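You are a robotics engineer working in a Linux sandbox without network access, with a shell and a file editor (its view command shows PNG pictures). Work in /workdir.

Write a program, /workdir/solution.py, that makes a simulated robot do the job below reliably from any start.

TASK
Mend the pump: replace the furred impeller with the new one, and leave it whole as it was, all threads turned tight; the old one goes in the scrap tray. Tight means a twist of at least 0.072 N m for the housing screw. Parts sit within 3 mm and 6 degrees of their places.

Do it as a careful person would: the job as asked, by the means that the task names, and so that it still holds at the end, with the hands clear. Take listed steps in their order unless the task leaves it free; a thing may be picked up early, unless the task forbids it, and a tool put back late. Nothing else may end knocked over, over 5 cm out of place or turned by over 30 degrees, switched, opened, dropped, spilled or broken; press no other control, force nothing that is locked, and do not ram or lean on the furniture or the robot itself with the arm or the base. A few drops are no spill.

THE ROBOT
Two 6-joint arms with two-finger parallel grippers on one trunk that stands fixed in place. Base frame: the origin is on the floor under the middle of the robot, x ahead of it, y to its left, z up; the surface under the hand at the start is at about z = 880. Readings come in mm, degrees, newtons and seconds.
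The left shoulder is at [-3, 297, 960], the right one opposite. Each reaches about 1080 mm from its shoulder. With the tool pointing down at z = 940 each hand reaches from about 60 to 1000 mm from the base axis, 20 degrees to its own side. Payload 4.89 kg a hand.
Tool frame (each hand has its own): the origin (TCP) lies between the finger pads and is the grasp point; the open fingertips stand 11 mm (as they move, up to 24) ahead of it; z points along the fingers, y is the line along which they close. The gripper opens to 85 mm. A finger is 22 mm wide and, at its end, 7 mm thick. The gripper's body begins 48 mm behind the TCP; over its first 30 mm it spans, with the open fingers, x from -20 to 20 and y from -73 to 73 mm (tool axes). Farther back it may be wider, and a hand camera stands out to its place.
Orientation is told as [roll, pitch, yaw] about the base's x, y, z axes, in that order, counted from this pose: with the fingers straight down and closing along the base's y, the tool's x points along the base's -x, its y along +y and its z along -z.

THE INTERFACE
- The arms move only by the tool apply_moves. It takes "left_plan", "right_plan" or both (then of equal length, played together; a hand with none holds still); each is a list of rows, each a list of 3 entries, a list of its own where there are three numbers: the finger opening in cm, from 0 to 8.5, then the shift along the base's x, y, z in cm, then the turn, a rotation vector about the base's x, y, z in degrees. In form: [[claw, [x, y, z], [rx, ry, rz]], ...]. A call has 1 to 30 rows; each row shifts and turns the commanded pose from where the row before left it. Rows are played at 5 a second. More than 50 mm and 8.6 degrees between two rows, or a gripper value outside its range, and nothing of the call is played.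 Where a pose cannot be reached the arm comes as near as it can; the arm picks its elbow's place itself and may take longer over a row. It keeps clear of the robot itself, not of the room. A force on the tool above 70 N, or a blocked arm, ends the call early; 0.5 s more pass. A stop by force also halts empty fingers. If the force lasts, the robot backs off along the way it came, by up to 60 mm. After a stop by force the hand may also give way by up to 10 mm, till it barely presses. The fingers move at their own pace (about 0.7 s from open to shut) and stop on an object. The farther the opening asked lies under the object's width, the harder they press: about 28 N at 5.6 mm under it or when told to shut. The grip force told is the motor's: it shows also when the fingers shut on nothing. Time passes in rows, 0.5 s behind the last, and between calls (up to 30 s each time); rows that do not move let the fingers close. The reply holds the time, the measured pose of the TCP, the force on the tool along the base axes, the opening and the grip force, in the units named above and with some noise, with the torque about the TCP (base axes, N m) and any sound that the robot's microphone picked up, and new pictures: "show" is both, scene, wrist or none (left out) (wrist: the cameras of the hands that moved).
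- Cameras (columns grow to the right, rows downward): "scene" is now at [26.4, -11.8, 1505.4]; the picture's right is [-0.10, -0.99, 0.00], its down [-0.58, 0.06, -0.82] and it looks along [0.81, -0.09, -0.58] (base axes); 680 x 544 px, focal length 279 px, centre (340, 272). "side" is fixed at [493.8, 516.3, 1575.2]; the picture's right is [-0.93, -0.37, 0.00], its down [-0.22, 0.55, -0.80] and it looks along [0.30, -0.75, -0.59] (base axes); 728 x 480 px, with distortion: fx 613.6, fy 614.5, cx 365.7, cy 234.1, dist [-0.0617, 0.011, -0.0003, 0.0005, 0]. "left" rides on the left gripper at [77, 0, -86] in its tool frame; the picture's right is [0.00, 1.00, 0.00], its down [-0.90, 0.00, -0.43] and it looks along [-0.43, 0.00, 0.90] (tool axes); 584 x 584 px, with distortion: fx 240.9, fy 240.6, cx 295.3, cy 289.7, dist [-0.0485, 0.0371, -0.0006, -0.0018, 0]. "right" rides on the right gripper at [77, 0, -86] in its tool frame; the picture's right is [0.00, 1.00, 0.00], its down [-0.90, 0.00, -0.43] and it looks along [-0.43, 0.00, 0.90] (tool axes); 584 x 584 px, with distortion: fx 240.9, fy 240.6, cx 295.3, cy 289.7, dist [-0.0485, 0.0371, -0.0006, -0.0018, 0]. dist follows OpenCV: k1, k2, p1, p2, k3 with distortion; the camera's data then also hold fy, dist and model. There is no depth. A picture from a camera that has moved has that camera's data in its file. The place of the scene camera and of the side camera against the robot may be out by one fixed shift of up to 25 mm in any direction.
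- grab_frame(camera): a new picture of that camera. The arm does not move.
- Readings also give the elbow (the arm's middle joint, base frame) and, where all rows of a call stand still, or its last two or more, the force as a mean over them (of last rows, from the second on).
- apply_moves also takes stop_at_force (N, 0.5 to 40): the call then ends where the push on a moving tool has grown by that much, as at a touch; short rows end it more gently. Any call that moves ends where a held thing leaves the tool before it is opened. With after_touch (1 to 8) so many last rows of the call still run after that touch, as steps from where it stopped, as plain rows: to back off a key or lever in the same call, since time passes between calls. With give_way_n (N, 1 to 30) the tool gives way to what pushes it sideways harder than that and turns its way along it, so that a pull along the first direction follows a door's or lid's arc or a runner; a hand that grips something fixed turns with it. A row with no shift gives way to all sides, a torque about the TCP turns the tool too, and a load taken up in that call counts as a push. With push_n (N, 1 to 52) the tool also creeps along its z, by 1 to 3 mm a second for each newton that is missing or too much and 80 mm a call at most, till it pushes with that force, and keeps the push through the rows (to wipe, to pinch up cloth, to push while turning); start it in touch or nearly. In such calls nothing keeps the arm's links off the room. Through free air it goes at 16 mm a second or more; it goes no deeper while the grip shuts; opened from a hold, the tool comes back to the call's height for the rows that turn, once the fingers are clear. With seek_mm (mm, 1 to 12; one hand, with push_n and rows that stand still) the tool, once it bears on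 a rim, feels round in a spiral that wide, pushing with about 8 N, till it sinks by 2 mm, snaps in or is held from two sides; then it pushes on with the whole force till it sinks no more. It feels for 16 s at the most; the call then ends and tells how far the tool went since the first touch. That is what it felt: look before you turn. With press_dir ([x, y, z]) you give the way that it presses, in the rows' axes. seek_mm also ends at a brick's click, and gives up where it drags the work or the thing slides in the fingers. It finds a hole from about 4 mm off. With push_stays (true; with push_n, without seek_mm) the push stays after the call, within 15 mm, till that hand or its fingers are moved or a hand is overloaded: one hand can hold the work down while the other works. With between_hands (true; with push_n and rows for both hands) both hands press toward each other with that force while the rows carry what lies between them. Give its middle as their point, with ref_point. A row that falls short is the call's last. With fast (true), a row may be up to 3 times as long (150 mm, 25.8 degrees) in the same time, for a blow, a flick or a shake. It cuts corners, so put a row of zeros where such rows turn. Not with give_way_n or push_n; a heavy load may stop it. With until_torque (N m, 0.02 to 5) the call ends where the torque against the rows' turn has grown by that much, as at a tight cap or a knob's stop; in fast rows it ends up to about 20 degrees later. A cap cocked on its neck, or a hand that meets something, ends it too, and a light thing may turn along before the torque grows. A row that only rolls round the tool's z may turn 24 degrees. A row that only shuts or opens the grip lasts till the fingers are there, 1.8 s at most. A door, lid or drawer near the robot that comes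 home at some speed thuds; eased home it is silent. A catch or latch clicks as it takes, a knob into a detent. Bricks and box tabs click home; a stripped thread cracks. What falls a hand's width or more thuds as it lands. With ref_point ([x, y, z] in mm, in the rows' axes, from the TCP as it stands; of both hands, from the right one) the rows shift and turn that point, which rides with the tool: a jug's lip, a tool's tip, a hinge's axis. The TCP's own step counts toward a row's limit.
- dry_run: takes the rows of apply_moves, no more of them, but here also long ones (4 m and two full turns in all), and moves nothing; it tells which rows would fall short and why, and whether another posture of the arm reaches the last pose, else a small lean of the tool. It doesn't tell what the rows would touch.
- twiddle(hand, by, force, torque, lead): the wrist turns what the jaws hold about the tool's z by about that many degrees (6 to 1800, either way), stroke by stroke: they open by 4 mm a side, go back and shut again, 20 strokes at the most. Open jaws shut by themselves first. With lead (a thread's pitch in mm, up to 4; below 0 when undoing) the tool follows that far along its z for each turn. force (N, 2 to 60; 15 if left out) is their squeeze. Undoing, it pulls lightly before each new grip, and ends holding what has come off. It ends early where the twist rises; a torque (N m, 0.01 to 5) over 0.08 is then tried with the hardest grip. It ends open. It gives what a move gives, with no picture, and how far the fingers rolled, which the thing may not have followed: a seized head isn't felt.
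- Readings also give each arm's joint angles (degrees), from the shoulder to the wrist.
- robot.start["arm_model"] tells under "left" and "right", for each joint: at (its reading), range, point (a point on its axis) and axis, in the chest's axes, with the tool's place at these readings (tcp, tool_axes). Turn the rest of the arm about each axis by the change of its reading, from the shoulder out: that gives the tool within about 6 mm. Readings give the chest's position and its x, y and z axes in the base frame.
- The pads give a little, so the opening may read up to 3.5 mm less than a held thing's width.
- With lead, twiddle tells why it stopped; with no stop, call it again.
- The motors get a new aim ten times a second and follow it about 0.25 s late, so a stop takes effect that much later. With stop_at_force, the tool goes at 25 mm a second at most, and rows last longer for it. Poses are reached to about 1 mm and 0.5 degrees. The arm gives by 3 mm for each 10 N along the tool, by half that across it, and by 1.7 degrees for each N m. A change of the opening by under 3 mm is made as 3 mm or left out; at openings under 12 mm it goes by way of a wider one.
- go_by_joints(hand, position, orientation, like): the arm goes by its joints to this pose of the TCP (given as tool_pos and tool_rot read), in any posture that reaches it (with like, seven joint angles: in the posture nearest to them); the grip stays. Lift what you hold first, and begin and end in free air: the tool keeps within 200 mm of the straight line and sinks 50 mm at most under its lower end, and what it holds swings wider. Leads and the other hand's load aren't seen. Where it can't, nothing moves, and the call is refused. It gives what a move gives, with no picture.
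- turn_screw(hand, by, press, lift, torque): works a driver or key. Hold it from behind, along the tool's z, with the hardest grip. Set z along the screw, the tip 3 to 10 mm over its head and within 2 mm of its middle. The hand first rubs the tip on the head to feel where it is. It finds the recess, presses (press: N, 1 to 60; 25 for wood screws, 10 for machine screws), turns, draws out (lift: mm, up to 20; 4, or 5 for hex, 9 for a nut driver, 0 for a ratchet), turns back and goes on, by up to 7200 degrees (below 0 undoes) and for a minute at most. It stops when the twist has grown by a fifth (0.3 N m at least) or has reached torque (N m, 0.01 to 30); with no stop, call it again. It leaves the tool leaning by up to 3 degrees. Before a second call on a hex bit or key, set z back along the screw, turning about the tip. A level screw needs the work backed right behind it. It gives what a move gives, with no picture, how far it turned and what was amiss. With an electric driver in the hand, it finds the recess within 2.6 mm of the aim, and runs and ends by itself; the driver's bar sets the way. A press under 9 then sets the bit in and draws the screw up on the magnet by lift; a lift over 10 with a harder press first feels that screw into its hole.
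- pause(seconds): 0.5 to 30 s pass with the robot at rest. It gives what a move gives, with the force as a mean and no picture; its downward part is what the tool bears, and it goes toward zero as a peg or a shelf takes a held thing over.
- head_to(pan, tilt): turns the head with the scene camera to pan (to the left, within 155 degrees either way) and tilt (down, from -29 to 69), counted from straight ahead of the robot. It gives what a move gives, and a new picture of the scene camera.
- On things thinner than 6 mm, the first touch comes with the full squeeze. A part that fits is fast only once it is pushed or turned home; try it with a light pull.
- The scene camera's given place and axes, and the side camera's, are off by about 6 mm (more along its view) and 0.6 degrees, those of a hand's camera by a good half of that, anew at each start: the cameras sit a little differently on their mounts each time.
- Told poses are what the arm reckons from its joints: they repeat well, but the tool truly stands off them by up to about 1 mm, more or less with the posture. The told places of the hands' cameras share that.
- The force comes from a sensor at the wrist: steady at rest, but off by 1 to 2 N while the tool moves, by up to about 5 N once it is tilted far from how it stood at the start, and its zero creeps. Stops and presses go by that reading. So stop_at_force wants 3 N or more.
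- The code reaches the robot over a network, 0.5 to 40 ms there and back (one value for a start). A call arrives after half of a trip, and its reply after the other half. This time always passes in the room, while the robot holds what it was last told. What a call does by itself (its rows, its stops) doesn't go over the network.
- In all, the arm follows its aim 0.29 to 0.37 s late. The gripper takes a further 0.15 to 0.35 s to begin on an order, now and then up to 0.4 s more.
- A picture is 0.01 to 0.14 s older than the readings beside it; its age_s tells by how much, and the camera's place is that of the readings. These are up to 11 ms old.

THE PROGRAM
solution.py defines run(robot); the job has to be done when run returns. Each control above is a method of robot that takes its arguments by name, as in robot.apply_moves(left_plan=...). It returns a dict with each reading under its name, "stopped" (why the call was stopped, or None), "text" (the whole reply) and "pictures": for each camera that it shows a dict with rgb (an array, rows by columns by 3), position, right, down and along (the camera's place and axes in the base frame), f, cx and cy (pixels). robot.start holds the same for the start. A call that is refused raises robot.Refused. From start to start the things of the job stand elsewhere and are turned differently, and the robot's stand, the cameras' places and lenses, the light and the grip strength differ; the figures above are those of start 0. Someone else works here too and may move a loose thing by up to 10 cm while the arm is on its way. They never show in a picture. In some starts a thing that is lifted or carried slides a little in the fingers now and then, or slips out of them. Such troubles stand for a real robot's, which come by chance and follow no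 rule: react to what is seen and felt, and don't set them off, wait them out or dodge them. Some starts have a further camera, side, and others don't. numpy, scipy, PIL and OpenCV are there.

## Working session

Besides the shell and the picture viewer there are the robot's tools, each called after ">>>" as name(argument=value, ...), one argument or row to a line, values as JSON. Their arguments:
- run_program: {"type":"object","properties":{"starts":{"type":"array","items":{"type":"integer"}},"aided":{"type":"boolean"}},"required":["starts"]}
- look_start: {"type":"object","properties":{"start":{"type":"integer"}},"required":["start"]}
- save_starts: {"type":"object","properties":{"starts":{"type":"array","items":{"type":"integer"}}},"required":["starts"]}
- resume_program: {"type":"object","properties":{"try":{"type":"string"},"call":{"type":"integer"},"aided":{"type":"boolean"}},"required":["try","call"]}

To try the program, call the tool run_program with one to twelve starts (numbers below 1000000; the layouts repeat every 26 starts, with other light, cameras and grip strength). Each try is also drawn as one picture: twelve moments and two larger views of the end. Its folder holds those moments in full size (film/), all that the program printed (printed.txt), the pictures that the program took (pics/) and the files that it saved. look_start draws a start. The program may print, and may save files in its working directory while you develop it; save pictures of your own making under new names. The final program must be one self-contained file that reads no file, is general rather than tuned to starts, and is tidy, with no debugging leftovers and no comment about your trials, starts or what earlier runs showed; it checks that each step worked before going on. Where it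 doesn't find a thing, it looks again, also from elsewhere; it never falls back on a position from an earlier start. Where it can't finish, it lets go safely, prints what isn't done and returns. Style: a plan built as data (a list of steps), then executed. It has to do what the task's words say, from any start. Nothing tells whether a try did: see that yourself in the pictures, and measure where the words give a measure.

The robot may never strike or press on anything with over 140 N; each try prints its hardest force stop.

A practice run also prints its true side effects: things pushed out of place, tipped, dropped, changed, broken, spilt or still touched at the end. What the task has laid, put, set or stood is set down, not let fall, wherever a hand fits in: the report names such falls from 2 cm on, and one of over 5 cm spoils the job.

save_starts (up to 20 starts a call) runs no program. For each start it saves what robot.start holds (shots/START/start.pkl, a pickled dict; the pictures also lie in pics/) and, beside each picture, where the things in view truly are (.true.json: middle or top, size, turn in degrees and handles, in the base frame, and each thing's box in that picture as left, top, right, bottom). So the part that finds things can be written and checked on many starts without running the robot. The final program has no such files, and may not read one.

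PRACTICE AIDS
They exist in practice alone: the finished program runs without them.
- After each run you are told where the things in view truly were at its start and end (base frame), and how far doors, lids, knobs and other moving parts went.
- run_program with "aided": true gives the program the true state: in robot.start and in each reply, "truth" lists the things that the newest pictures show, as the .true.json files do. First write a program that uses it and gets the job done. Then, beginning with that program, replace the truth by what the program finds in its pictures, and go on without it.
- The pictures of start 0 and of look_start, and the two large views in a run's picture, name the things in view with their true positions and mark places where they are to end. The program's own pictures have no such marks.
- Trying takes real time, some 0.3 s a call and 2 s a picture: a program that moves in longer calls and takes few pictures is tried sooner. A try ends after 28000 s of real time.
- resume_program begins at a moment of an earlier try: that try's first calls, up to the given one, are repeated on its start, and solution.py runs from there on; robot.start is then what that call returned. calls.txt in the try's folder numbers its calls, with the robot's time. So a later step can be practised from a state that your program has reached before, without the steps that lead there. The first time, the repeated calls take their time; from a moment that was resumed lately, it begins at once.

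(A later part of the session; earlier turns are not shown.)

```bash
cd /workdir && wc -l src/* dev/* && cat src/10_geom.py src/20_vision.py
```

```text
    97 src/10_geom.py
   250 src/20_vision.py
   166 src/30_shapes.py
   257 src/40_motion.py
   158 src/50_bench.py
   287 src/60_screws.py
   228 src/70_job.py
    38 src/80_run.py
    40 dev/ba0.py
     2 dev/c0.npy
     3 dev/cal007.pkl
    39 dev/cam.py
    31 dev/core.py
    53 dev/dbg.py
    44 dev/kin.py
    61 dev/lib0.py
     3 dev/mk.sh
    19 dev/mont.py
    17 dev/t1.py
    22 dev/t10.py
    29 dev/t11.py
    17 dev/t12.py
    39 dev/t13.py
     5 dev/t2.py
    12 dev/t3.py
    20 dev/t4.py
    11 dev/t5.py
    25 dev/t6.py
    11 dev/t7.py
    28 dev/t8.py
     8 dev/t9.py
    30 dev/tune.py
    18 dev/v.py
  2068 total
import math

import cv2
import numpy as np
from scipy.spatial.transform import Rotation

# ---------------------------------------------------------------------------
# Geometry (mm and degrees throughout)
# ---------------------------------------------------------------------------

X, Y, Z = np.eye(3)
DOWN = np.diag([-1.0, 1.0, -1.0])  # the tool's axes at orientation [0, 0, 0]


class Trouble(Exception):
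    """A step did not work out."""


def vec(*values):
    return np.array(values, float)


def unit(v):
    return v / np.linalg.norm(v, axis=-1, keepdims=True)


def norm(v):
    return float(np.linalg.norm(v))


def turn(rotvec):
    return cv2.Rodrigues(np.radians(np.asarray(rotvec, float)))[0]


def rotvec(matrix):
    return Rotation.from_matrix(matrix).as_rotvec(degrees=True)


def swing(a, b):
    """The shortest turn that takes direction a to direction b."""
    axis = np.cross(unit(a), unit(b))
    if norm(axis) < 1e-9:
        return np.eye(3)
    return turn(unit(axis) * angle_between(a, b))


def angle_between(a, b):
    return math.degrees(math.atan2(norm(np.cross(a, b)), a @ b))


def heading(v):
    return math.degrees(math.atan2(v[1], v[0]))


def wrap(angle, period=360.0):
    return (angle + period / 2) % period - period / 2


class Pose:
    """A rigid transform: pose @ pose composes, pose(points) maps points."""

    def __init__(self, p=(0, 0, 0), R=None):
        self.p = np.array(p, float)
        self.R = np.eye(3) if R is None else R

    def __matmul__(self, other):
        return Pose(self(other.p), self.R @ other.R)

    def __call__(self, points):
        return np.asarray(points, float) @ self.R.T + self.p

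    def inverse(self):
        return Pose(-self.R.T @ self.p, self.R.T)

    def shifted(self, by):
        return Pose(self.p + by, self.R)

    def turned(self, matrix, about):
        return Pose(about + matrix @ (self.p - about), matrix @ self.R)

    def nudged(self, six):
        """Shifted and turned in its own axes."""
        return self @ Pose(six[:3], turn(six[3:]))

    @property
    def yaw(self):
        return heading(self.R[:, 0])

    @property
    def tilt(self):
        return angle_between(self.R[:, 2], Z)


def upright(p, yaw=0.0):
    return Pose(p, turn(Z * yaw))


# ---------------------------------------------------------------------------
# Pictures, and fitting the edges of known shapes to them
# ---------------------------------------------------------------------------


CAMERA = Pose((77.0, 0.0, -85.5), np.array([[0, -0.9026, -0.4305], [1, 0, 0], [0, -0.4305, 0.9026]]))


class View:
    """One picture with its lens and the pose of its camera."""

    def __init__(self, picture, tcp=None, mount=np.zeros(6), grippers=()):
        self.rgb = picture["rgb"]
        self.grippers = grippers  # the pose and the opening of each
        self.smooth = cv2.GaussianBlur(self.rgb.astype(np.float32), (0, 0), 0.6)
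        axes = np.array([picture["right"], picture["down"], picture["along"]], float).T
        self.told = Pose(picture["position"], Rotation.from_matrix(axes).as_matrix())
        if tcp is not None:  # a hand's camera: tie it to the reading that the hand moves by
            self.told.p = tcp - self.told.R @ (CAMERA.R.T @ -CAMERA.p)
        self.pose = self.told.nudged(mount)
        self.focal = vec(picture["f"], picture.get("fy", picture["f"]))
        self.centre = vec(picture["cx"], picture["cy"]) - PIXEL_OFFSET
        self.dist = np.array(picture.get("dist", np.zeros(5)), float)

    def lens(self, q):
        """Pixels of points in the camera's frame; far outside for those out of sight."""
        xy = np.clip(q[..., :2] / np.maximum(q[..., 2:], 1.0), -1.6, 1.6)
        x, y = xy[..., 0], xy[..., 1]
        k1, k2, p1, p2, k3 = self.dist
        r = x * x + y * y
        bent = np.stack([x * k + 2 * p1 * x * y + p2 * (r + 2 * x * x),
                         y * k + p1 * (r + 2 * y * y) + 2 * p2 * x * y], -1)
        return np.where(q[..., 2:] > 1.0, bent * self.focal + self.centre, -1000.0)

    def pixels(self, points):
        return self.lens(self.pose.inverse()(points))

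    def ray(self, pixel):
        matrix = np.array([[self.focal[0], 0, self.centre[0]], [0, self.focal[1], self.centre[1]], [0, 0, 1]])
        x, y = cv2.undistortPointsIter(np.array(pixel, float).reshape(1, 1, 2), matrix, self.dist,
                                       None, None, (3, 30, 1e-9)).ravel()
        return unit(self.pose.R @ vec(x, y, 1))

    def inside(self, pixels, margin=2.0):
        limit = vec(*self.rgb.shape[1::-1]) - 1 - margin
        return np.all((pixels > margin) & (pixels < limit), axis=-1)

    def colours(self, pixels):
        """Colours at a two-dimensional array of pixels."""
        return cv2.remap(self.smooth, pixels.astype(np.float32), None, cv2.INTER_CUBIC,
                         borderMode=cv2.BORDER_REPLICATE)

    def flat(self, xs, ys, z):  #D
        pixels = self.pixels(np.stack(np.broadcast_arrays(xs[:, None], ys[None, :], z), -1))  #D
        return self.colours(pixels), self.inside(pixels)  #D

    def past_grippers(self, shape, pose):
        """The shape of a thing at that pose, without the edges that a gripper hides."""
        def visible(eye):
            samples = whole = shape(eye)
            for tool, opening in self.grippers:
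                in_tool = tool.inverse() @ pose
                samples = unhidden(samples, eye, lambda points: in_gripper(in_tool(points), opening))
            return samples if len(samples) > len(whole) / 4 else whole
        return visible


# An edge sample is a row of 12: point, tangent, outward direction, and the mix
# of colours in which the inner side is the brighter one (zeros: unknown).
ANY = vec(0, 0, 0)
LIGHT = vec(0.2, 0.3, 0.5)
WARM = vec(0.5, 0.2, -1.2)
RED = vec(0.8, -0.9, 0.0)
BLUE = vec(-0.8, 0.0, 1.0)


def edge(points, tangents, outward, mix):
    return np.hstack(np.broadcast_arrays(points, tangents, outward, mix))


def line(a, b, outward, mix=ANY, gap=3.0):
    a, b = np.array(a, float), np.array(b, float)
    count = max(2, int(norm(b - a) / gap))
    share = (np.arange(count)[:, None] + 0.5) / count
    return edge(a + share * (b - a), unit(b - a), np.array(outward, float), mix)


def circle(centre, radius, mix=ANY, count=48, axes=(X, Y)):
    angles = np.linspace(0, 2 * np.pi, count, endpoint=False)[:, None]
    out = np.cos(angles) * axes[0] + np.sin(angles) * axes[1]
    along = np.cos(angles) * axes[1] - np.sin(angles) * axes[0]
    return edge(np.array(centre, float) + radius * out, along, out, mix)


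def rectangle(half_x, half_y, z, mix=ANY, gap=3.0, corner=2.0):
    a, b = half_x - corner, half_y - corner
    return np.vstack([line((s * half_x, -b, z), (s * half_x, b, z), s * X, mix, gap) for s in (-1, 1)]
                     + [line((-a, s * half_y, z), (a, s * half_y, z), s * Y, mix, gap) for s in (-1, 1)])


def spokes(count, inner, outer, half_width, z, mix):
    """Both long edges of spokes round the z axis, of which one lies along y."""
    rows = []
    for angle in np.arange(count) * 360 / count:
        across, along, _ = turn(Z * angle).T
        rows += [line(z * Z + inner * along + s * half_width * across, z * Z + outer * along + s * half_width * across,
                      s * across, mix) for s in (-1, 1)]
    return np.vstack(rows)


def flanks(eye, profile, mix=ANY, gap=3.0):
    """Both outlines of a body round the z axis; profile lists (z, radius)."""
    toward = unit(eye * vec(1, 1, 0))
    across = np.cross(Z, toward)
    rows = []
    for (z0, r0), (z1, r1) in zip(profile, profile[1:]):
        slope = (r1 - r0) / (z1 - z0)
        facing = (r0 + slope * (eye[2] - z0)) / norm(eye[:2])
        if abs(facing) < 0.95:
            for side in (-1, 1):
                out = facing * toward + side * math.sqrt(1 - facing ** 2) * across
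                rows.append(line(out * r0 + z0 * Z, out * r1 + z1 * Z, out, mix, gap))
    return np.vstack(rows) if rows else np.zeros((0, 12))


def faces_eye(samples, eye):
    return np.sum((eye - samples[:, :3]) * samples[:, 6:9], axis=1) > 0


def within(profile, points):
    """Which points lie inside a body round the z axis."""
    heights, radii = np.array(profile, float).T
    return np.hypot(points[..., 0], points[..., 1]) < np.interp(points[..., 2], heights, radii - 0.5, 0, 0)


def in_gripper(points, opening):
    """Which points in a tool's frame lie in its gripper, with a margin."""
    x, y, z = np.abs(points[..., 0]), np.abs(points[..., 1]), points[..., 2]
    fingers = (y > opening / 2 - 1) & (y < opening / 2 + 13 + 0.7 * np.maximum(-z, 0)) & (z < 26)
    return np.where(z > -46, fingers & (x < np.where(z > -16, 14, 22)), (x < 40) & (y < 60) & (z > -250))


def unhidden(samples, eye, solid):
    """The samples that the eye sees; solid(points) tells which points lie inside something."""
    way = eye - samples[:, :3]
    length = np.linalg.norm(way, axis=1, keepdims=True)
    steps = np.hstack([np.minimum(np.geomspace(2, 60, 24), length - 30), np.maximum(length - np.arange(30, 160, 4), 2)])
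    return samples[~solid(samples[:, None, :3] + steps[..., None] * unit(way)[:, None]).any(axis=1)]


def in_picture(view, seen, samples):
    """Pixels and outward normals of edge samples; seen maps them to the camera's frame."""
    pixels = view.lens(seen(samples[:, :3]))
    along = view.lens(seen(samples[:, :3] + 0.5 * samples[:, 3:6])) - pixels
    out = view.lens(seen(samples[:, :3] + 0.5 * samples[:, 6:9])) - pixels
    normals = along[:, ::-1] * vec(1, -1) / np.maximum(np.linalg.norm(along, axis=1, keepdims=True), 1e-9)
    return pixels, normals * np.sign(np.sum(normals * out, axis=1, keepdims=True))


def contrast(step, mix):
    """How well colour steps (inner minus outer; samples, places, 3) suit their edges."""
    return np.where(mix.any(axis=1)[:, None], np.einsum("nkc,nc->nk", step, mix),
                    np.sqrt(np.mean(step ** 2, axis=-1)))


def find_edges(view, seen, samples, reach, floor=5.0):
    """For each sample the best edge within reach pixels: (its pixel, normal, found or not)."""
    pixels, normals = in_picture(view, seen, samples)
    offsets = np.arange(-reach - 1, reach + 1.01, 0.5)
    strip = pixels[:, None] + offsets[None, :, None] * normals[:, None]
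    sideways = (normals[:, ::-1] * vec(0.8, -0.8))[:, None]
    profile = (view.colours(strip - sideways) + view.colours(strip) + view.colours(strip + sideways)) / 3
    score = contrast(profile[:, :-2] - profile[:, 2:], samples[:, 9:])
    before, here, after = score[:, :-2], score[:, 1:-1], score[:, 2:]
    offsets = offsets[2:-2]
    peaks = np.where((here >= before) & (here > after) & (here > floor),
                     np.sqrt(np.abs(here)) * np.exp(-0.5 * (offsets / reach) ** 2), 0)
    best = (np.arange(len(samples)), peaks.argmax(axis=1))
    bend = np.minimum(before[best] - 2 * here[best] + after[best], -1e-6)
    shift = offsets[best[1]] + np.clip(0.25 * (before[best] - after[best]) / bend, -0.5, 0.5)
    found = (peaks[best] > 0) & view.inside(pixels, reach + 2)
    return pixels + shift[:, None] * normals, normals, found


def fit(terms, spread, reaches=(5, 4, 3, 2, 1.5)):
    """Fit unknowns that start at zero and are expected within their spread.

    A term is (view, shape, seen): shape(eye) gives the edge samples of a thing in its own
    frame, and seen(unknowns) its pose in the camera's frame. Gives the unknowns and, for
    each term, the share of its samples that lie on an edge."""
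    spread = np.array(spread, float)
    free = np.flatnonzero(spread > 0)
    x = np.zeros(len(spread))
    for reach in reaches:
        matches = []
        for view, shape, seen in terms:
            samples = shape(seen(x).inverse().p)
            goal, normals, found = find_edges(view, seen(x), samples, reach)
            matches.append((view, seen, samples[found, :3], goal[found], normals[found], len(samples)))

        def misses(x):
            return [np.sum((view.lens(seen(x)(points)) - goal) * normals, axis=1)
                    for view, seen, points, goal, normals, _ in matches]

        for _ in range(4):
            miss = np.concatenate(misses(x))
            slopes = np.array([(np.concatenate(misses(x + 0.01 * step)) - miss) / 0.01
                               for step in np.eye(len(x))[free]])
            weights = 1 / (1 + (miss / (0.25 * reach)) ** 2) ** 2
            x[free] -= np.linalg.solve((slopes * weights) @ slopes.T + np.diag(spread[free] ** -2),
                                       (slopes * weights) @ miss + x[free] / spread[free] ** 2)
    return x, [np.sum(np.abs(miss) < 0.8) / match[-1] for miss, match in zip(misses(x), matches)]


LEVEL = vec(10, 10, 0, 0, 0, 10)  # spread of a thing that stands at a known height
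LOOSE = vec(10, 10, 10, 10, 10, 10)


def fit_pose(views, shape, guess, spread=LEVEL, reaches=(5, 4, 3, 2, 1.5)):
    """The pose of one thing near a guess, and the share of its edges found in the worst view."""
    terms = [(view, view.past_grippers(shape, guess),
              lambda x, start=view.pose.inverse() @ guess: start.nudged(x)) for view in views]
    x, shares = fit(terms, spread, reaches)
    return guess.nudged(x), float(min(shares))


def scan(view, shape, guess, turns, span, gap):
    """The poses that suit the picture best: the guess, turned in each way and shifted on a level grid."""
    line_up = np.arange(-(span // gap), span // gap + 1) * gap
    shifts = np.stack(np.broadcast_arrays(line_up[:, None], line_up[None, :], 0.0), -1).reshape(-1, 3)
    poses = [Pose(guess.p, matrix @ guess.R) for matrix in turns]
    scores = []
    for pose in poses:
        samples = shape(pose.inverse()(view.pose.p))
        samples = samples[np.linspace(0, len(samples) - 1, min(len(samples), 90)).astype(int)]
        inner, outer = (view.pixels(pose(samples[:, None, :3] + s * 0.6 * gap * samples[:, None, 6:9]) + shifts)
                        for s in (-1, 1))
        step = (view.colours(inner) - view.colours(outer)) * view.inside(inner)[..., None]
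        scores.append(np.tanh(contrast(step, samples[:, 9:]) / 15).mean(axis=0))
    best, which = np.max(scores, axis=0), np.argmax(scores, axis=0)
    square = best.reshape(len(line_up), -1)
    peaks = np.flatnonzero(square == cv2.dilate(square, np.ones((5, 5))))
    return [poses[which[i]].shifted(shifts[i]) for i in peaks[np.argsort(-best[peaks])]]


def yaws(step, limit):
    return [turn(Z * angle) for angle in np.arange(-limit, limit, step)]
```

```bash
cd /workdir && cat src/30_shapes.py src/40_motion.py
```

```text
# ---------------------------------------------------------------------------
# The things of the job. Each frame lies in the middle of the thing's underside
# (the board's: on its top, under the pump), with x away from the pump's outlet.
# ---------------------------------------------------------------------------

PIXEL_OFFSET = 0.5
TABLE_TOP = 880.0
BOARD_MIDDLE, BOARD_HALF, BOARD_THICK = vec(10, 0, 0), (85.0, 280.0), 10.0
PLATE_TOP = 66.0  # the motor's face, over the board
FLANGE_HALF, FLANGE_THICK = (50.0, 56.0), 5.0
BOWL_RADIUS, BOWL_TOP = 39.0, 58.7
INLET_RADIUS, INLET_BORE, INLET_TOP = 16.0, 11.8, 84.1
SCREWS = (vec(0, 48, 0), vec(0, -48, 0))
PINS = (vec(36, 44, 10.8), vec(36, -44, 10.8))
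SHAFT_TOP = 21.0
TRAY_HALF, TRAY_FLOOR, TRAY_TOP = (58.0, 45.5), 4.0, 28.0

HOUSING = [(0, BOWL_RADIUS), (BOWL_TOP, BOWL_RADIUS), (BOWL_TOP + 0.1, INLET_RADIUS), (INLET_TOP, INLET_RADIUS)]
STRAINER = [(0, 30), (33, 30), (33.1, 8), (50, 8)]
IMPELLER = [(0, 25), (12, 25), (12.1, 8), (27, 8)]
TRAY = [(0, 50), (TRAY_TOP, 50)]
PUMP = [(0, 75), (PLATE_TOP + 5, 75), (PLATE_TOP + BOWL_TOP, 42), (PLATE_TOP + INLET_TOP, 18)]

# The driver's frame lies in its handle's end, with z toward the tip.
BUTT = [(0, 6), (1, 10), (3, 13.3), (6, 15.4), (16.3, 16.3)]
GRIP = [(16.3, 16.3), (54, 16.1), (66, 14.6), (77.5, 12.4)]
COLLAR = [(77.5, 12.4), (84, 12.1), (93, 13.2), (98, 12.4), (101, 9.4), (102, 5)]
SHAFT = [(102.1, 2.9), (189, 2.9)]
BIT = [(189, 2.8), (200, 2.7), (202.5, 2.0), (204.5, 0.8)]
DRIVER = BUTT + GRIP + COLLAR + SHAFT + BIT
TIP = vec(0, 0, 204.5)


def board_shape(eye):
    outline = rectangle(*BOARD_HALF, 0.0, WARM, gap=6.0)
    outline[:, :3] += BOARD_MIDDLE
    outline[faces_eye(outline, eye), 2] = -BOARD_THICK
    return unhidden(outline, eye, lambda points: within(PUMP, points))


def housing_shape(eye):
    flange = rectangle(*FLANGE_HALF, FLANGE_THICK, LIGHT)
    flange = flange[(flange[:, 0] > -49) | (np.abs(flange[:, 1]) > 18)]
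    flange[faces_eye(flange, eye), 2] = 0.3
    samples = np.vstack([flange, circle(BOWL_TOP * Z, BOWL_RADIUS, count=72),
                         flanks(eye, [(FLANGE_THICK + 3, BOWL_RADIUS), (BOWL_TOP - 2, BOWL_RADIUS)], gap=5.0)])
    return np.vstack([unhidden(samples, eye, lambda points: within(HOUSING, points)),
                      circle(INLET_TOP * Z, INLET_BORE, -LIGHT)])


def driver_shape(eye):
    rows = [flanks(eye, BUTT, RED, 1.0), flanks(eye, GRIP, -LIGHT), flanks(eye, COLLAR, RED, 1.0),
            flanks(eye, SHAFT, ANY, 4.0), flanks(eye, BIT, -LIGHT, 1.0)]
    for (z, radius), out, mix in ((GRIP[0], Z, RED), (GRIP[-1], -Z, RED), (BIT[0], -Z, -LIGHT)):
        ring = circle(z * Z, radius, mix, 36)
        ring = ring[np.sum(unit((eye - ring[:, :3]) * vec(1, 1, 0)) * ring[:, 6:9], axis=1) > 0.5]
        ring[:, 6:9] = out
        rows.append(ring)
    return unhidden(np.vstack(rows), eye, lambda points: within(DRIVER, points))


def plate_shape(eye):
    outline = rectangle(49.5, 55.6, 0.0, -LIGHT)
    return np.vstack([outline[~faces_eye(outline, eye)]]
                     + [circle(screw, 2.4, -LIGHT, 12) for screw in SCREWS]
                     + [circle(pin, 2.5, LIGHT, 12) for pin in PINS])


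def bare_plate_shape(eye):
    return np.vstack([plate_shape(eye), circle(SHAFT_TOP * Z, 3.15, LIGHT, 36)])


def strainer_shape(eye):
    rim = circle(31 * Z, 29.7, BLUE)
    rim[faces_eye(rim, eye), 2] = 3.0
    samples = np.vstack([rim, circle(30.5 * Z, 26.4, -BLUE), spokes(8, 12, 25, 2.35, 32.6, BLUE),
                         flanks(eye, [(6, 29.7), (30, 29.7)], BLUE), flanks(eye, [(35, 8), (49, 8)], BLUE)])
    return unhidden(samples, eye, lambda points: within([(33, 8.5), (50, 8.5)], points))


def impeller_shape(eye, mix=LIGHT):
    samples = np.vstack([circle(3 * Z, 25.1, mix, 60), spokes(6, 11, 23.5, 1.3, 12, LIGHT)])
    return np.vstack([unhidden(samples, eye, lambda points: within([(0, 8.5), (27, 8.5)], points)),
                      circle(27 * Z, 8.1, LIGHT, 20), circle(27 * Z, 3.0, -LIGHT, 16)])


def old_impeller_shape(eye):
    return impeller_shape(eye, ANY)


def tray_shape(eye):
    rim = rectangle(*TRAY_HALF, TRAY_TOP, RED, gap=4.0, corner=10.0)
    rim[faces_eye(rim, eye), 2] = 1.0
    return rim


def fingers_shape(eye):
    """The outline of the wide open fingers' pads, in the tool's frame."""
    rows = []
    for s in (-1, 1):
        rows += [line((8.5, s * 44.5, 11), (8.5, s * 48, 11), X, -LIGHT, 0.4),
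                 line((5.5, s * 42.75, 11), (-5, s * 42.75, 11), -s * Y, -LIGHT, 1.0),
                 line((-10.3, s * 42.5, 4), (-10.3, s * 42.5, -23), -X, -LIGHT, 2.0),
                 line((9, s * 50.65, 9), (9, s * 50.65, 3), s * Y, -LIGHT, 1.0)]
    return np.vstack(rows)


class Thing:
    """Something to look for, which looks the same when turned by its fold."""

    gap, spread = 4.0, vec(10, 10, 1, 0.2, 0.2, 10)
    lying, middle = np.eye(3), vec(0, 0, 15)

    def __init__(self, name, shape, profile, fold, hue=(0.0, 1.0)):
        self.name, self.shape, self.profile, self.fold = name, shape, profile, fold
        self.radius, self.height = max(radius for _, radius in profile), profile[-1][0]
        self.hue = hue  # the range of blue / (red + blue) on its top
        self.pose = None  # where it was last seen

    def turns(self):
        return yaws(7.5, self.fold / 2)

    def fit(self, views, guess, spread):
        """Its pose near a guess, and the share of its edges that were found."""
        pose, share = fit_pose(views, self.shape, guess, spread)
        top = views[-1].pixels(pose(circle(self.height * Z, 5.5, count=12)[None, :, :3]))
        red, _, blue = np.maximum(views[-1].colours(top)[0].mean(axis=0), 1)
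        log('      fit', self.name, pose.p, round(pose.yaw, 1), round(pose.tilt, 1), 'share', share, 'hue', float(blue / (red + blue)))  #D
        return pose, share * (self.hue[0] <= blue / (red + blue) <= self.hue[1])

    def detect(self, view, place, span):
        """Its best fit in a picture, within the span round a place."""
        guesses = scan(view, self.shape, Pose(place, self.lying), self.turns(), span, self.gap)[:5]
        return max((self.fit([view], guess, self.spread) for guess in guesses), key=lambda found: found[1])

    def hull(self):
        """Points round it, in the base frame."""
        return self.pose(np.vstack([circle(z * Z, radius)[:, :3] for z, radius in self.profile]))


class Part(Thing):
    """A part of the pump, which is gripped from above by its stem."""

    def __init__(self, name, shape, profile, fold, depth, hue=(0.0, 1.0)):
        super().__init__(name, shape, profile, fold, hue)
        self.depth = depth  # how far it must rise to come free
        self.tips, self.width = profile[-2][0] + 2.5, 2 * profile[-1][1]


class SmallPart(Part):
    """A light round part, which may lie tilted over an edge."""

    gap, spread = 2.5, vec(10, 10, 1, 10, 10, 10)

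    def turns(self):
        tilts = [np.eye(3)] + [turn(matrix @ X * 19) for matrix in yaws(45, 180)]
        return [tilt @ matrix for tilt in tilts for matrix in yaws(15, self.fold / 2)]


class Driver(Thing):
    spread, lying, middle = vec(10, 1, 10, 1, 10, 0), turn(X * 93.2), vec(0, 0, 80)

    def turns(self):
        return yaws(5, 180)


# ---------------------------------------------------------------------------
# The arms
# ---------------------------------------------------------------------------

OPEN, SHUT = 85.0, 0.0
SWIFT, CARRY, SLOW = 45.0, 30.0, 8.0  # mm a row
STILL = (np.zeros(3), np.zeros(3))
LEAST_ELBOW = 13.0
LEAST_WIDTH = 11.0  # of anything that is held
FINGERTIPS = 23.0  # ahead of the TCP, when nearly shut


def pointing(direction, yaw):
    """Tool axes: turned by yaw while pointing down, then swung to the direction."""
    return swing(-Z, direction) @ turn(Z * yaw) @ DOWN


def leaning(yaw, lean):
    """Tool axes that point down and, by lean, toward yaw; the fingers close level."""
    return turn(Z * yaw) @ turn(-Y * lean) @ DOWN


class Arm:
    """The arm's joints, to tell beforehand what it reaches."""

    def __init__(self, model, chest):
        self.at = np.array(model["at"], float)
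        self.limits = np.array(model["range"], float).T
        self.points = chest(model["point"])
        self.axes = np.array(model["axis"], float) @ chest.R.T
        self.tool = chest @ Pose(model["tcp"], np.array(model["tool_axes"], float).T)

    def solve(self, goal):
        """Joint angles for a pose of the tool, or None."""
        angles = self.at.copy()
        for _ in range(50):
            link, points, axes = Pose(), [], []
            for point, axis, change in zip(self.points, self.axes, angles - self.at):
                points.append(link(point))
                axes.append(link.R @ axis)
                link = link @ Pose().turned(turn(axis * change), point)
            tool = link @ self.tool
            miss = np.r_[goal.p - tool.p, 300 * np.radians(rotvec(goal.R @ tool.R.T))]
            if norm(miss) < 0.3:
                return angles
            slopes = np.vstack([np.cross(axes, tool.p - points).T, 300 * np.array(axes).T])
            step = np.degrees(slopes.T @ np.linalg.solve(slopes @ slopes.T + 100 * np.eye(6), miss))
            angles += step * min(1.0, 20 / np.abs(step).max())
            angles[6] = wrap(angles[6])
            angles[:6] = np.clip(angles, *self.limits)[:6]
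        return None

    def reaches(self, *goals):
        solutions = map(self.solve, goals)
        return all(angles is not None and angles[3] > LEAST_ELBOW for angles in solutions)

    def bearing(self, point):
        """The direction in which the arm reaches out to a point."""
        return heading(point - self.points[0])

    def drawn_in(self, pose):
        """The pose, shifted toward the shoulder as far as it takes to reach it."""
        inward = -turn(Z * self.bearing(pose.p)) @ X
        for distance in range(0, 400, 5):
            if self.reaches(pose.shifted(distance * inward)):
                return pose.shifted(distance * inward)
        raise Trouble("a place is out of the arm's reach")


def gripper(readings, name):
    """The pose and the opening of a gripper."""
    axes = Rotation.from_euler("xyz", readings[f"{name}_tool_rot"], degrees=True).as_matrix() @ DOWN
    return Pose(readings[f"{name}_tool_pos"], axes), float(readings[f"{name}_opening"])


class Hand:
    """One gripper: what it is told, what it reads and what its camera sees."""

    def __init__(self, robot, name, readings):
        self.robot, self.name, self.readings = robot, name, readings
        chest = Pose(readings["chest position"], np.array(readings["chest axes"], float).T)
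        self.arm = Arm(readings["arm_model"][name], chest)
        self.side = 1 if name == "left" else -1
        self.aim = self.pose
        self.claw = min(OPEN, self.opening)
        self.mount = np.zeros(6)  # how its camera sits off the told place
        self.load = self.held = None  # the thing that it holds, and that thing's pose in the tool's frame
        self.bias = Pose()  # by how much its own camera misjudges that pose

    def read(self, what):
        return np.array(self.readings[f"{self.name}_{what}"], float)

    @property
    def pose(self):
        return gripper(self.readings, self.name)[0]

    @property
    def opening(self):
        return gripper(self.readings, self.name)[1]

    @property
    def force(self):
        return self.read("wrist_force")

    @property
    def twist(self):
        """The torque against a roll about the tool's z axis."""
        return float(-self.read("wrist_torque") @ self.pose.R[:, 2])

    @property
    def wrist(self):
        return float(self.read("joint angles")[6])

    def yaw_of(self, pose):
        """The pose's yaw, counted so that the wrist gets there without passing its end."""
        bearing = self.arm.bearing(pose.p)
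        return bearing + wrap(heading(-(swing(pose.R[:, 2], -Z) @ pose.R)[:, 0]) - bearing)

    def steps_to(self, start, goal, pace):
        """Rows (shift, turn) of a straight way."""
        yaws = self.yaw_of(start), self.yaw_of(goal)
        angle = math.hypot(angle_between(start.R[:, 2], goal.R[:, 2]), yaws[1] - yaws[0])
        count = max(1, math.ceil(norm(goal.p - start.p) / pace), math.ceil(angle / min(8.0, pace / 3)))
        while True:
            axes = [pointing(start.R[:, 2] * (1 - t) + goal.R[:, 2] * t, yaws[0] * (1 - t) + yaws[1] * t)
                    for t in np.linspace(0, 1, count + 1)]
            turns = [rotvec(b @ a.T) for a, b in zip(axes, axes[1:])]
            if max(map(norm, turns)) < 8.5:
                return [((goal.p - start.p) / count, by) for by in turns]
            count += 1

    def plan(self, steps):
        return [[self.claw / 10, [float(v) for v in shift / 10], [float(v) for v in by]] for shift, by in steps]

    def follow(self, steps):
        for shift, by in steps:
            self.aim = Pose(self.aim.p + shift, turn(by) @ self.aim.R)

    def play(self, steps, **options):
        """Play rows; gives why they were stopped, or None."""
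        for first in range(0, len(steps), 30):
            part = steps[first:first + 30]
            last = first + 30 >= len(steps)
            extra = {key: value for key, value in options.items() if last or key != "show"}
            self.readings.update(self.robot.apply_moves(**{f"{self.name}_plan": self.plan(part)}, **extra))
            self.follow(part)
            if self.readings["stopped"]:
                self.aim = self.pose
                log('   STOP', self.name, self.readings['t'], self.readings['stopped'][:150])  #D
            if self.load and self.opening < LEAST_WIDTH:
                lost, self.load = self.load, None
                below = (self.pose @ self.held)(lost.middle)
                lost.pose = Pose(vec(*below[:2], TABLE_TOP + 5) + (lost.lying @ lost.middle) * vec(-1, -1, 0), lost.lying)
                raise Trouble(f"the {lost.name} has slipped out of the {self.name} hand")
            if self.readings["stopped"]:
                return self.readings["stopped"]
        return None

    def way(self, goals, pace):
        starts = (self.aim,) + tuple(goals)
        return [step for start, goal in zip(starts, goals) for step in self.steps_to(start, goal, pace)]

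    def move(self, *goals, pace=SWIFT, claw=None, rest=0, **options):
        """Go through the poses in free air."""
        self.claw = self.claw if claw is None else claw
        stopped = self.play(self.way(goals, pace) + [STILL] * rest, **options)
        if stopped:
            raise Trouble(f"the {self.name} hand was stopped on its way: {stopped}")
        if norm(self.pose.p - self.aim.p) > 6:
            self.aim = self.pose
            raise Trouble(f"the {self.name} hand fell short of its goal")

    def settle(self, goal, pace=CARRY):
        """Go to a pose and take out what the arm is left off it."""
        self.move(goal, pace=pace, rest=2)
        for _ in range(2):
            if norm(self.pose.p - goal.p) < 0.4 and norm(rotvec(self.pose.R @ goal.R.T)) < 0.15:
                break
            self.aim = self.pose
            self.move(goal, rest=2)
        self.aim = self.pose

    def feel(self, shift, force=5.0, pace=4.0):
        """Move till the tool meets something; tells whether it did."""
        start = self.aim
        if not self.play(self.way([start.shifted(shift)], pace), stop_at_force=force):
            return False
        self.aim = start.shifted(unit(shift) * ((self.pose.p - start.p) @ unit(shift)))
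        return True

    def about(self, point, steps, **options):
        """Play rows that shift and turn a point that is fixed in the tool's frame."""
        goal = self.aim(point) + sum(shift for shift, _ in steps)
        stopped = self.play(steps, ref_point=[float(v) for v in self.aim.R @ point], **options)
        if not stopped:
            self.aim = self.aim.shifted(goal - self.aim(point))
        return stopped

    def rolls(self, angle, most=23.5):
        """Rows that roll the tool about its z axis."""
        count = max(1, math.ceil(abs(angle) / most))
        return [(np.zeros(3), self.aim.R[:, 2] * angle / count)] * count

    def grip(self, width):
        """Shut the fingers on something about that wide."""
        self.claw = SHUT
        self.play([STILL])
        self.play([STILL])
        st(self, 'grip')  #D
        if abs(self.opening - width) > 4.0:
            raise Trouble(f"the {self.name} hand has not got hold")

    def release(self, claw):
        self.load, self.claw = None, claw
        self.play([STILL])
        if self.opening < claw - 6:
            self.play([STILL] * 3)

    def look(self, *goals, pace=SWIFT, claw=None):
        """Go through the poses, come to rest and take a picture."""
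        self.move(*goals, pace=pace, claw=claw, rest=2 if goals else 1, show="wrist")
        return self.view()

    def view(self):
        save(self)  #D
        return View(self.readings["pictures"][self.name], self.pose.p, self.mount,
                    [gripper(self.readings, name) for name in ("left", "right")])

    def load_as_seen(self, view, spread):
        """The pose of its load in the tool's frame by its own camera, and the share of edges found."""
        pads = Pose(Z * 12)
        start = view.pose.inverse() @ self.pose

        def held(x):
            return pads.nudged(x) @ pads.inverse() @ self.held @ self.bias.inverse()

        shape = view.past_grippers(self.load.shape, self.pose @ self.held)
        x, (share,) = fit([(view, shape, lambda x: start @ held(x))], spread, (6, 4, 3, 2, 1.5))
        log('      in hand', self.load.name, x, share)  #D
        return held(x) @ self.bias, share

    def learn_bias(self, view, spread):
        """Compare a picture with the load's known pose, so that later pictures tell how it has moved."""
        self.bias = Pose()
        self.bias = self.load_as_seen(view, spread)[0].inverse() @ self.held


def backed(pose, distance):
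    return pose.shifted(-distance * pose.R[:, 2])


def sighting(target, distance, axes, pixel_down=-0.15):
    """The tool's pose from which its camera sees the target a little over the picture's middle."""
    way = axes @ CAMERA.R @ unit(vec(0, pixel_down, 1))
    return Pose(target - distance * way - axes @ CAMERA.p, axes)
```

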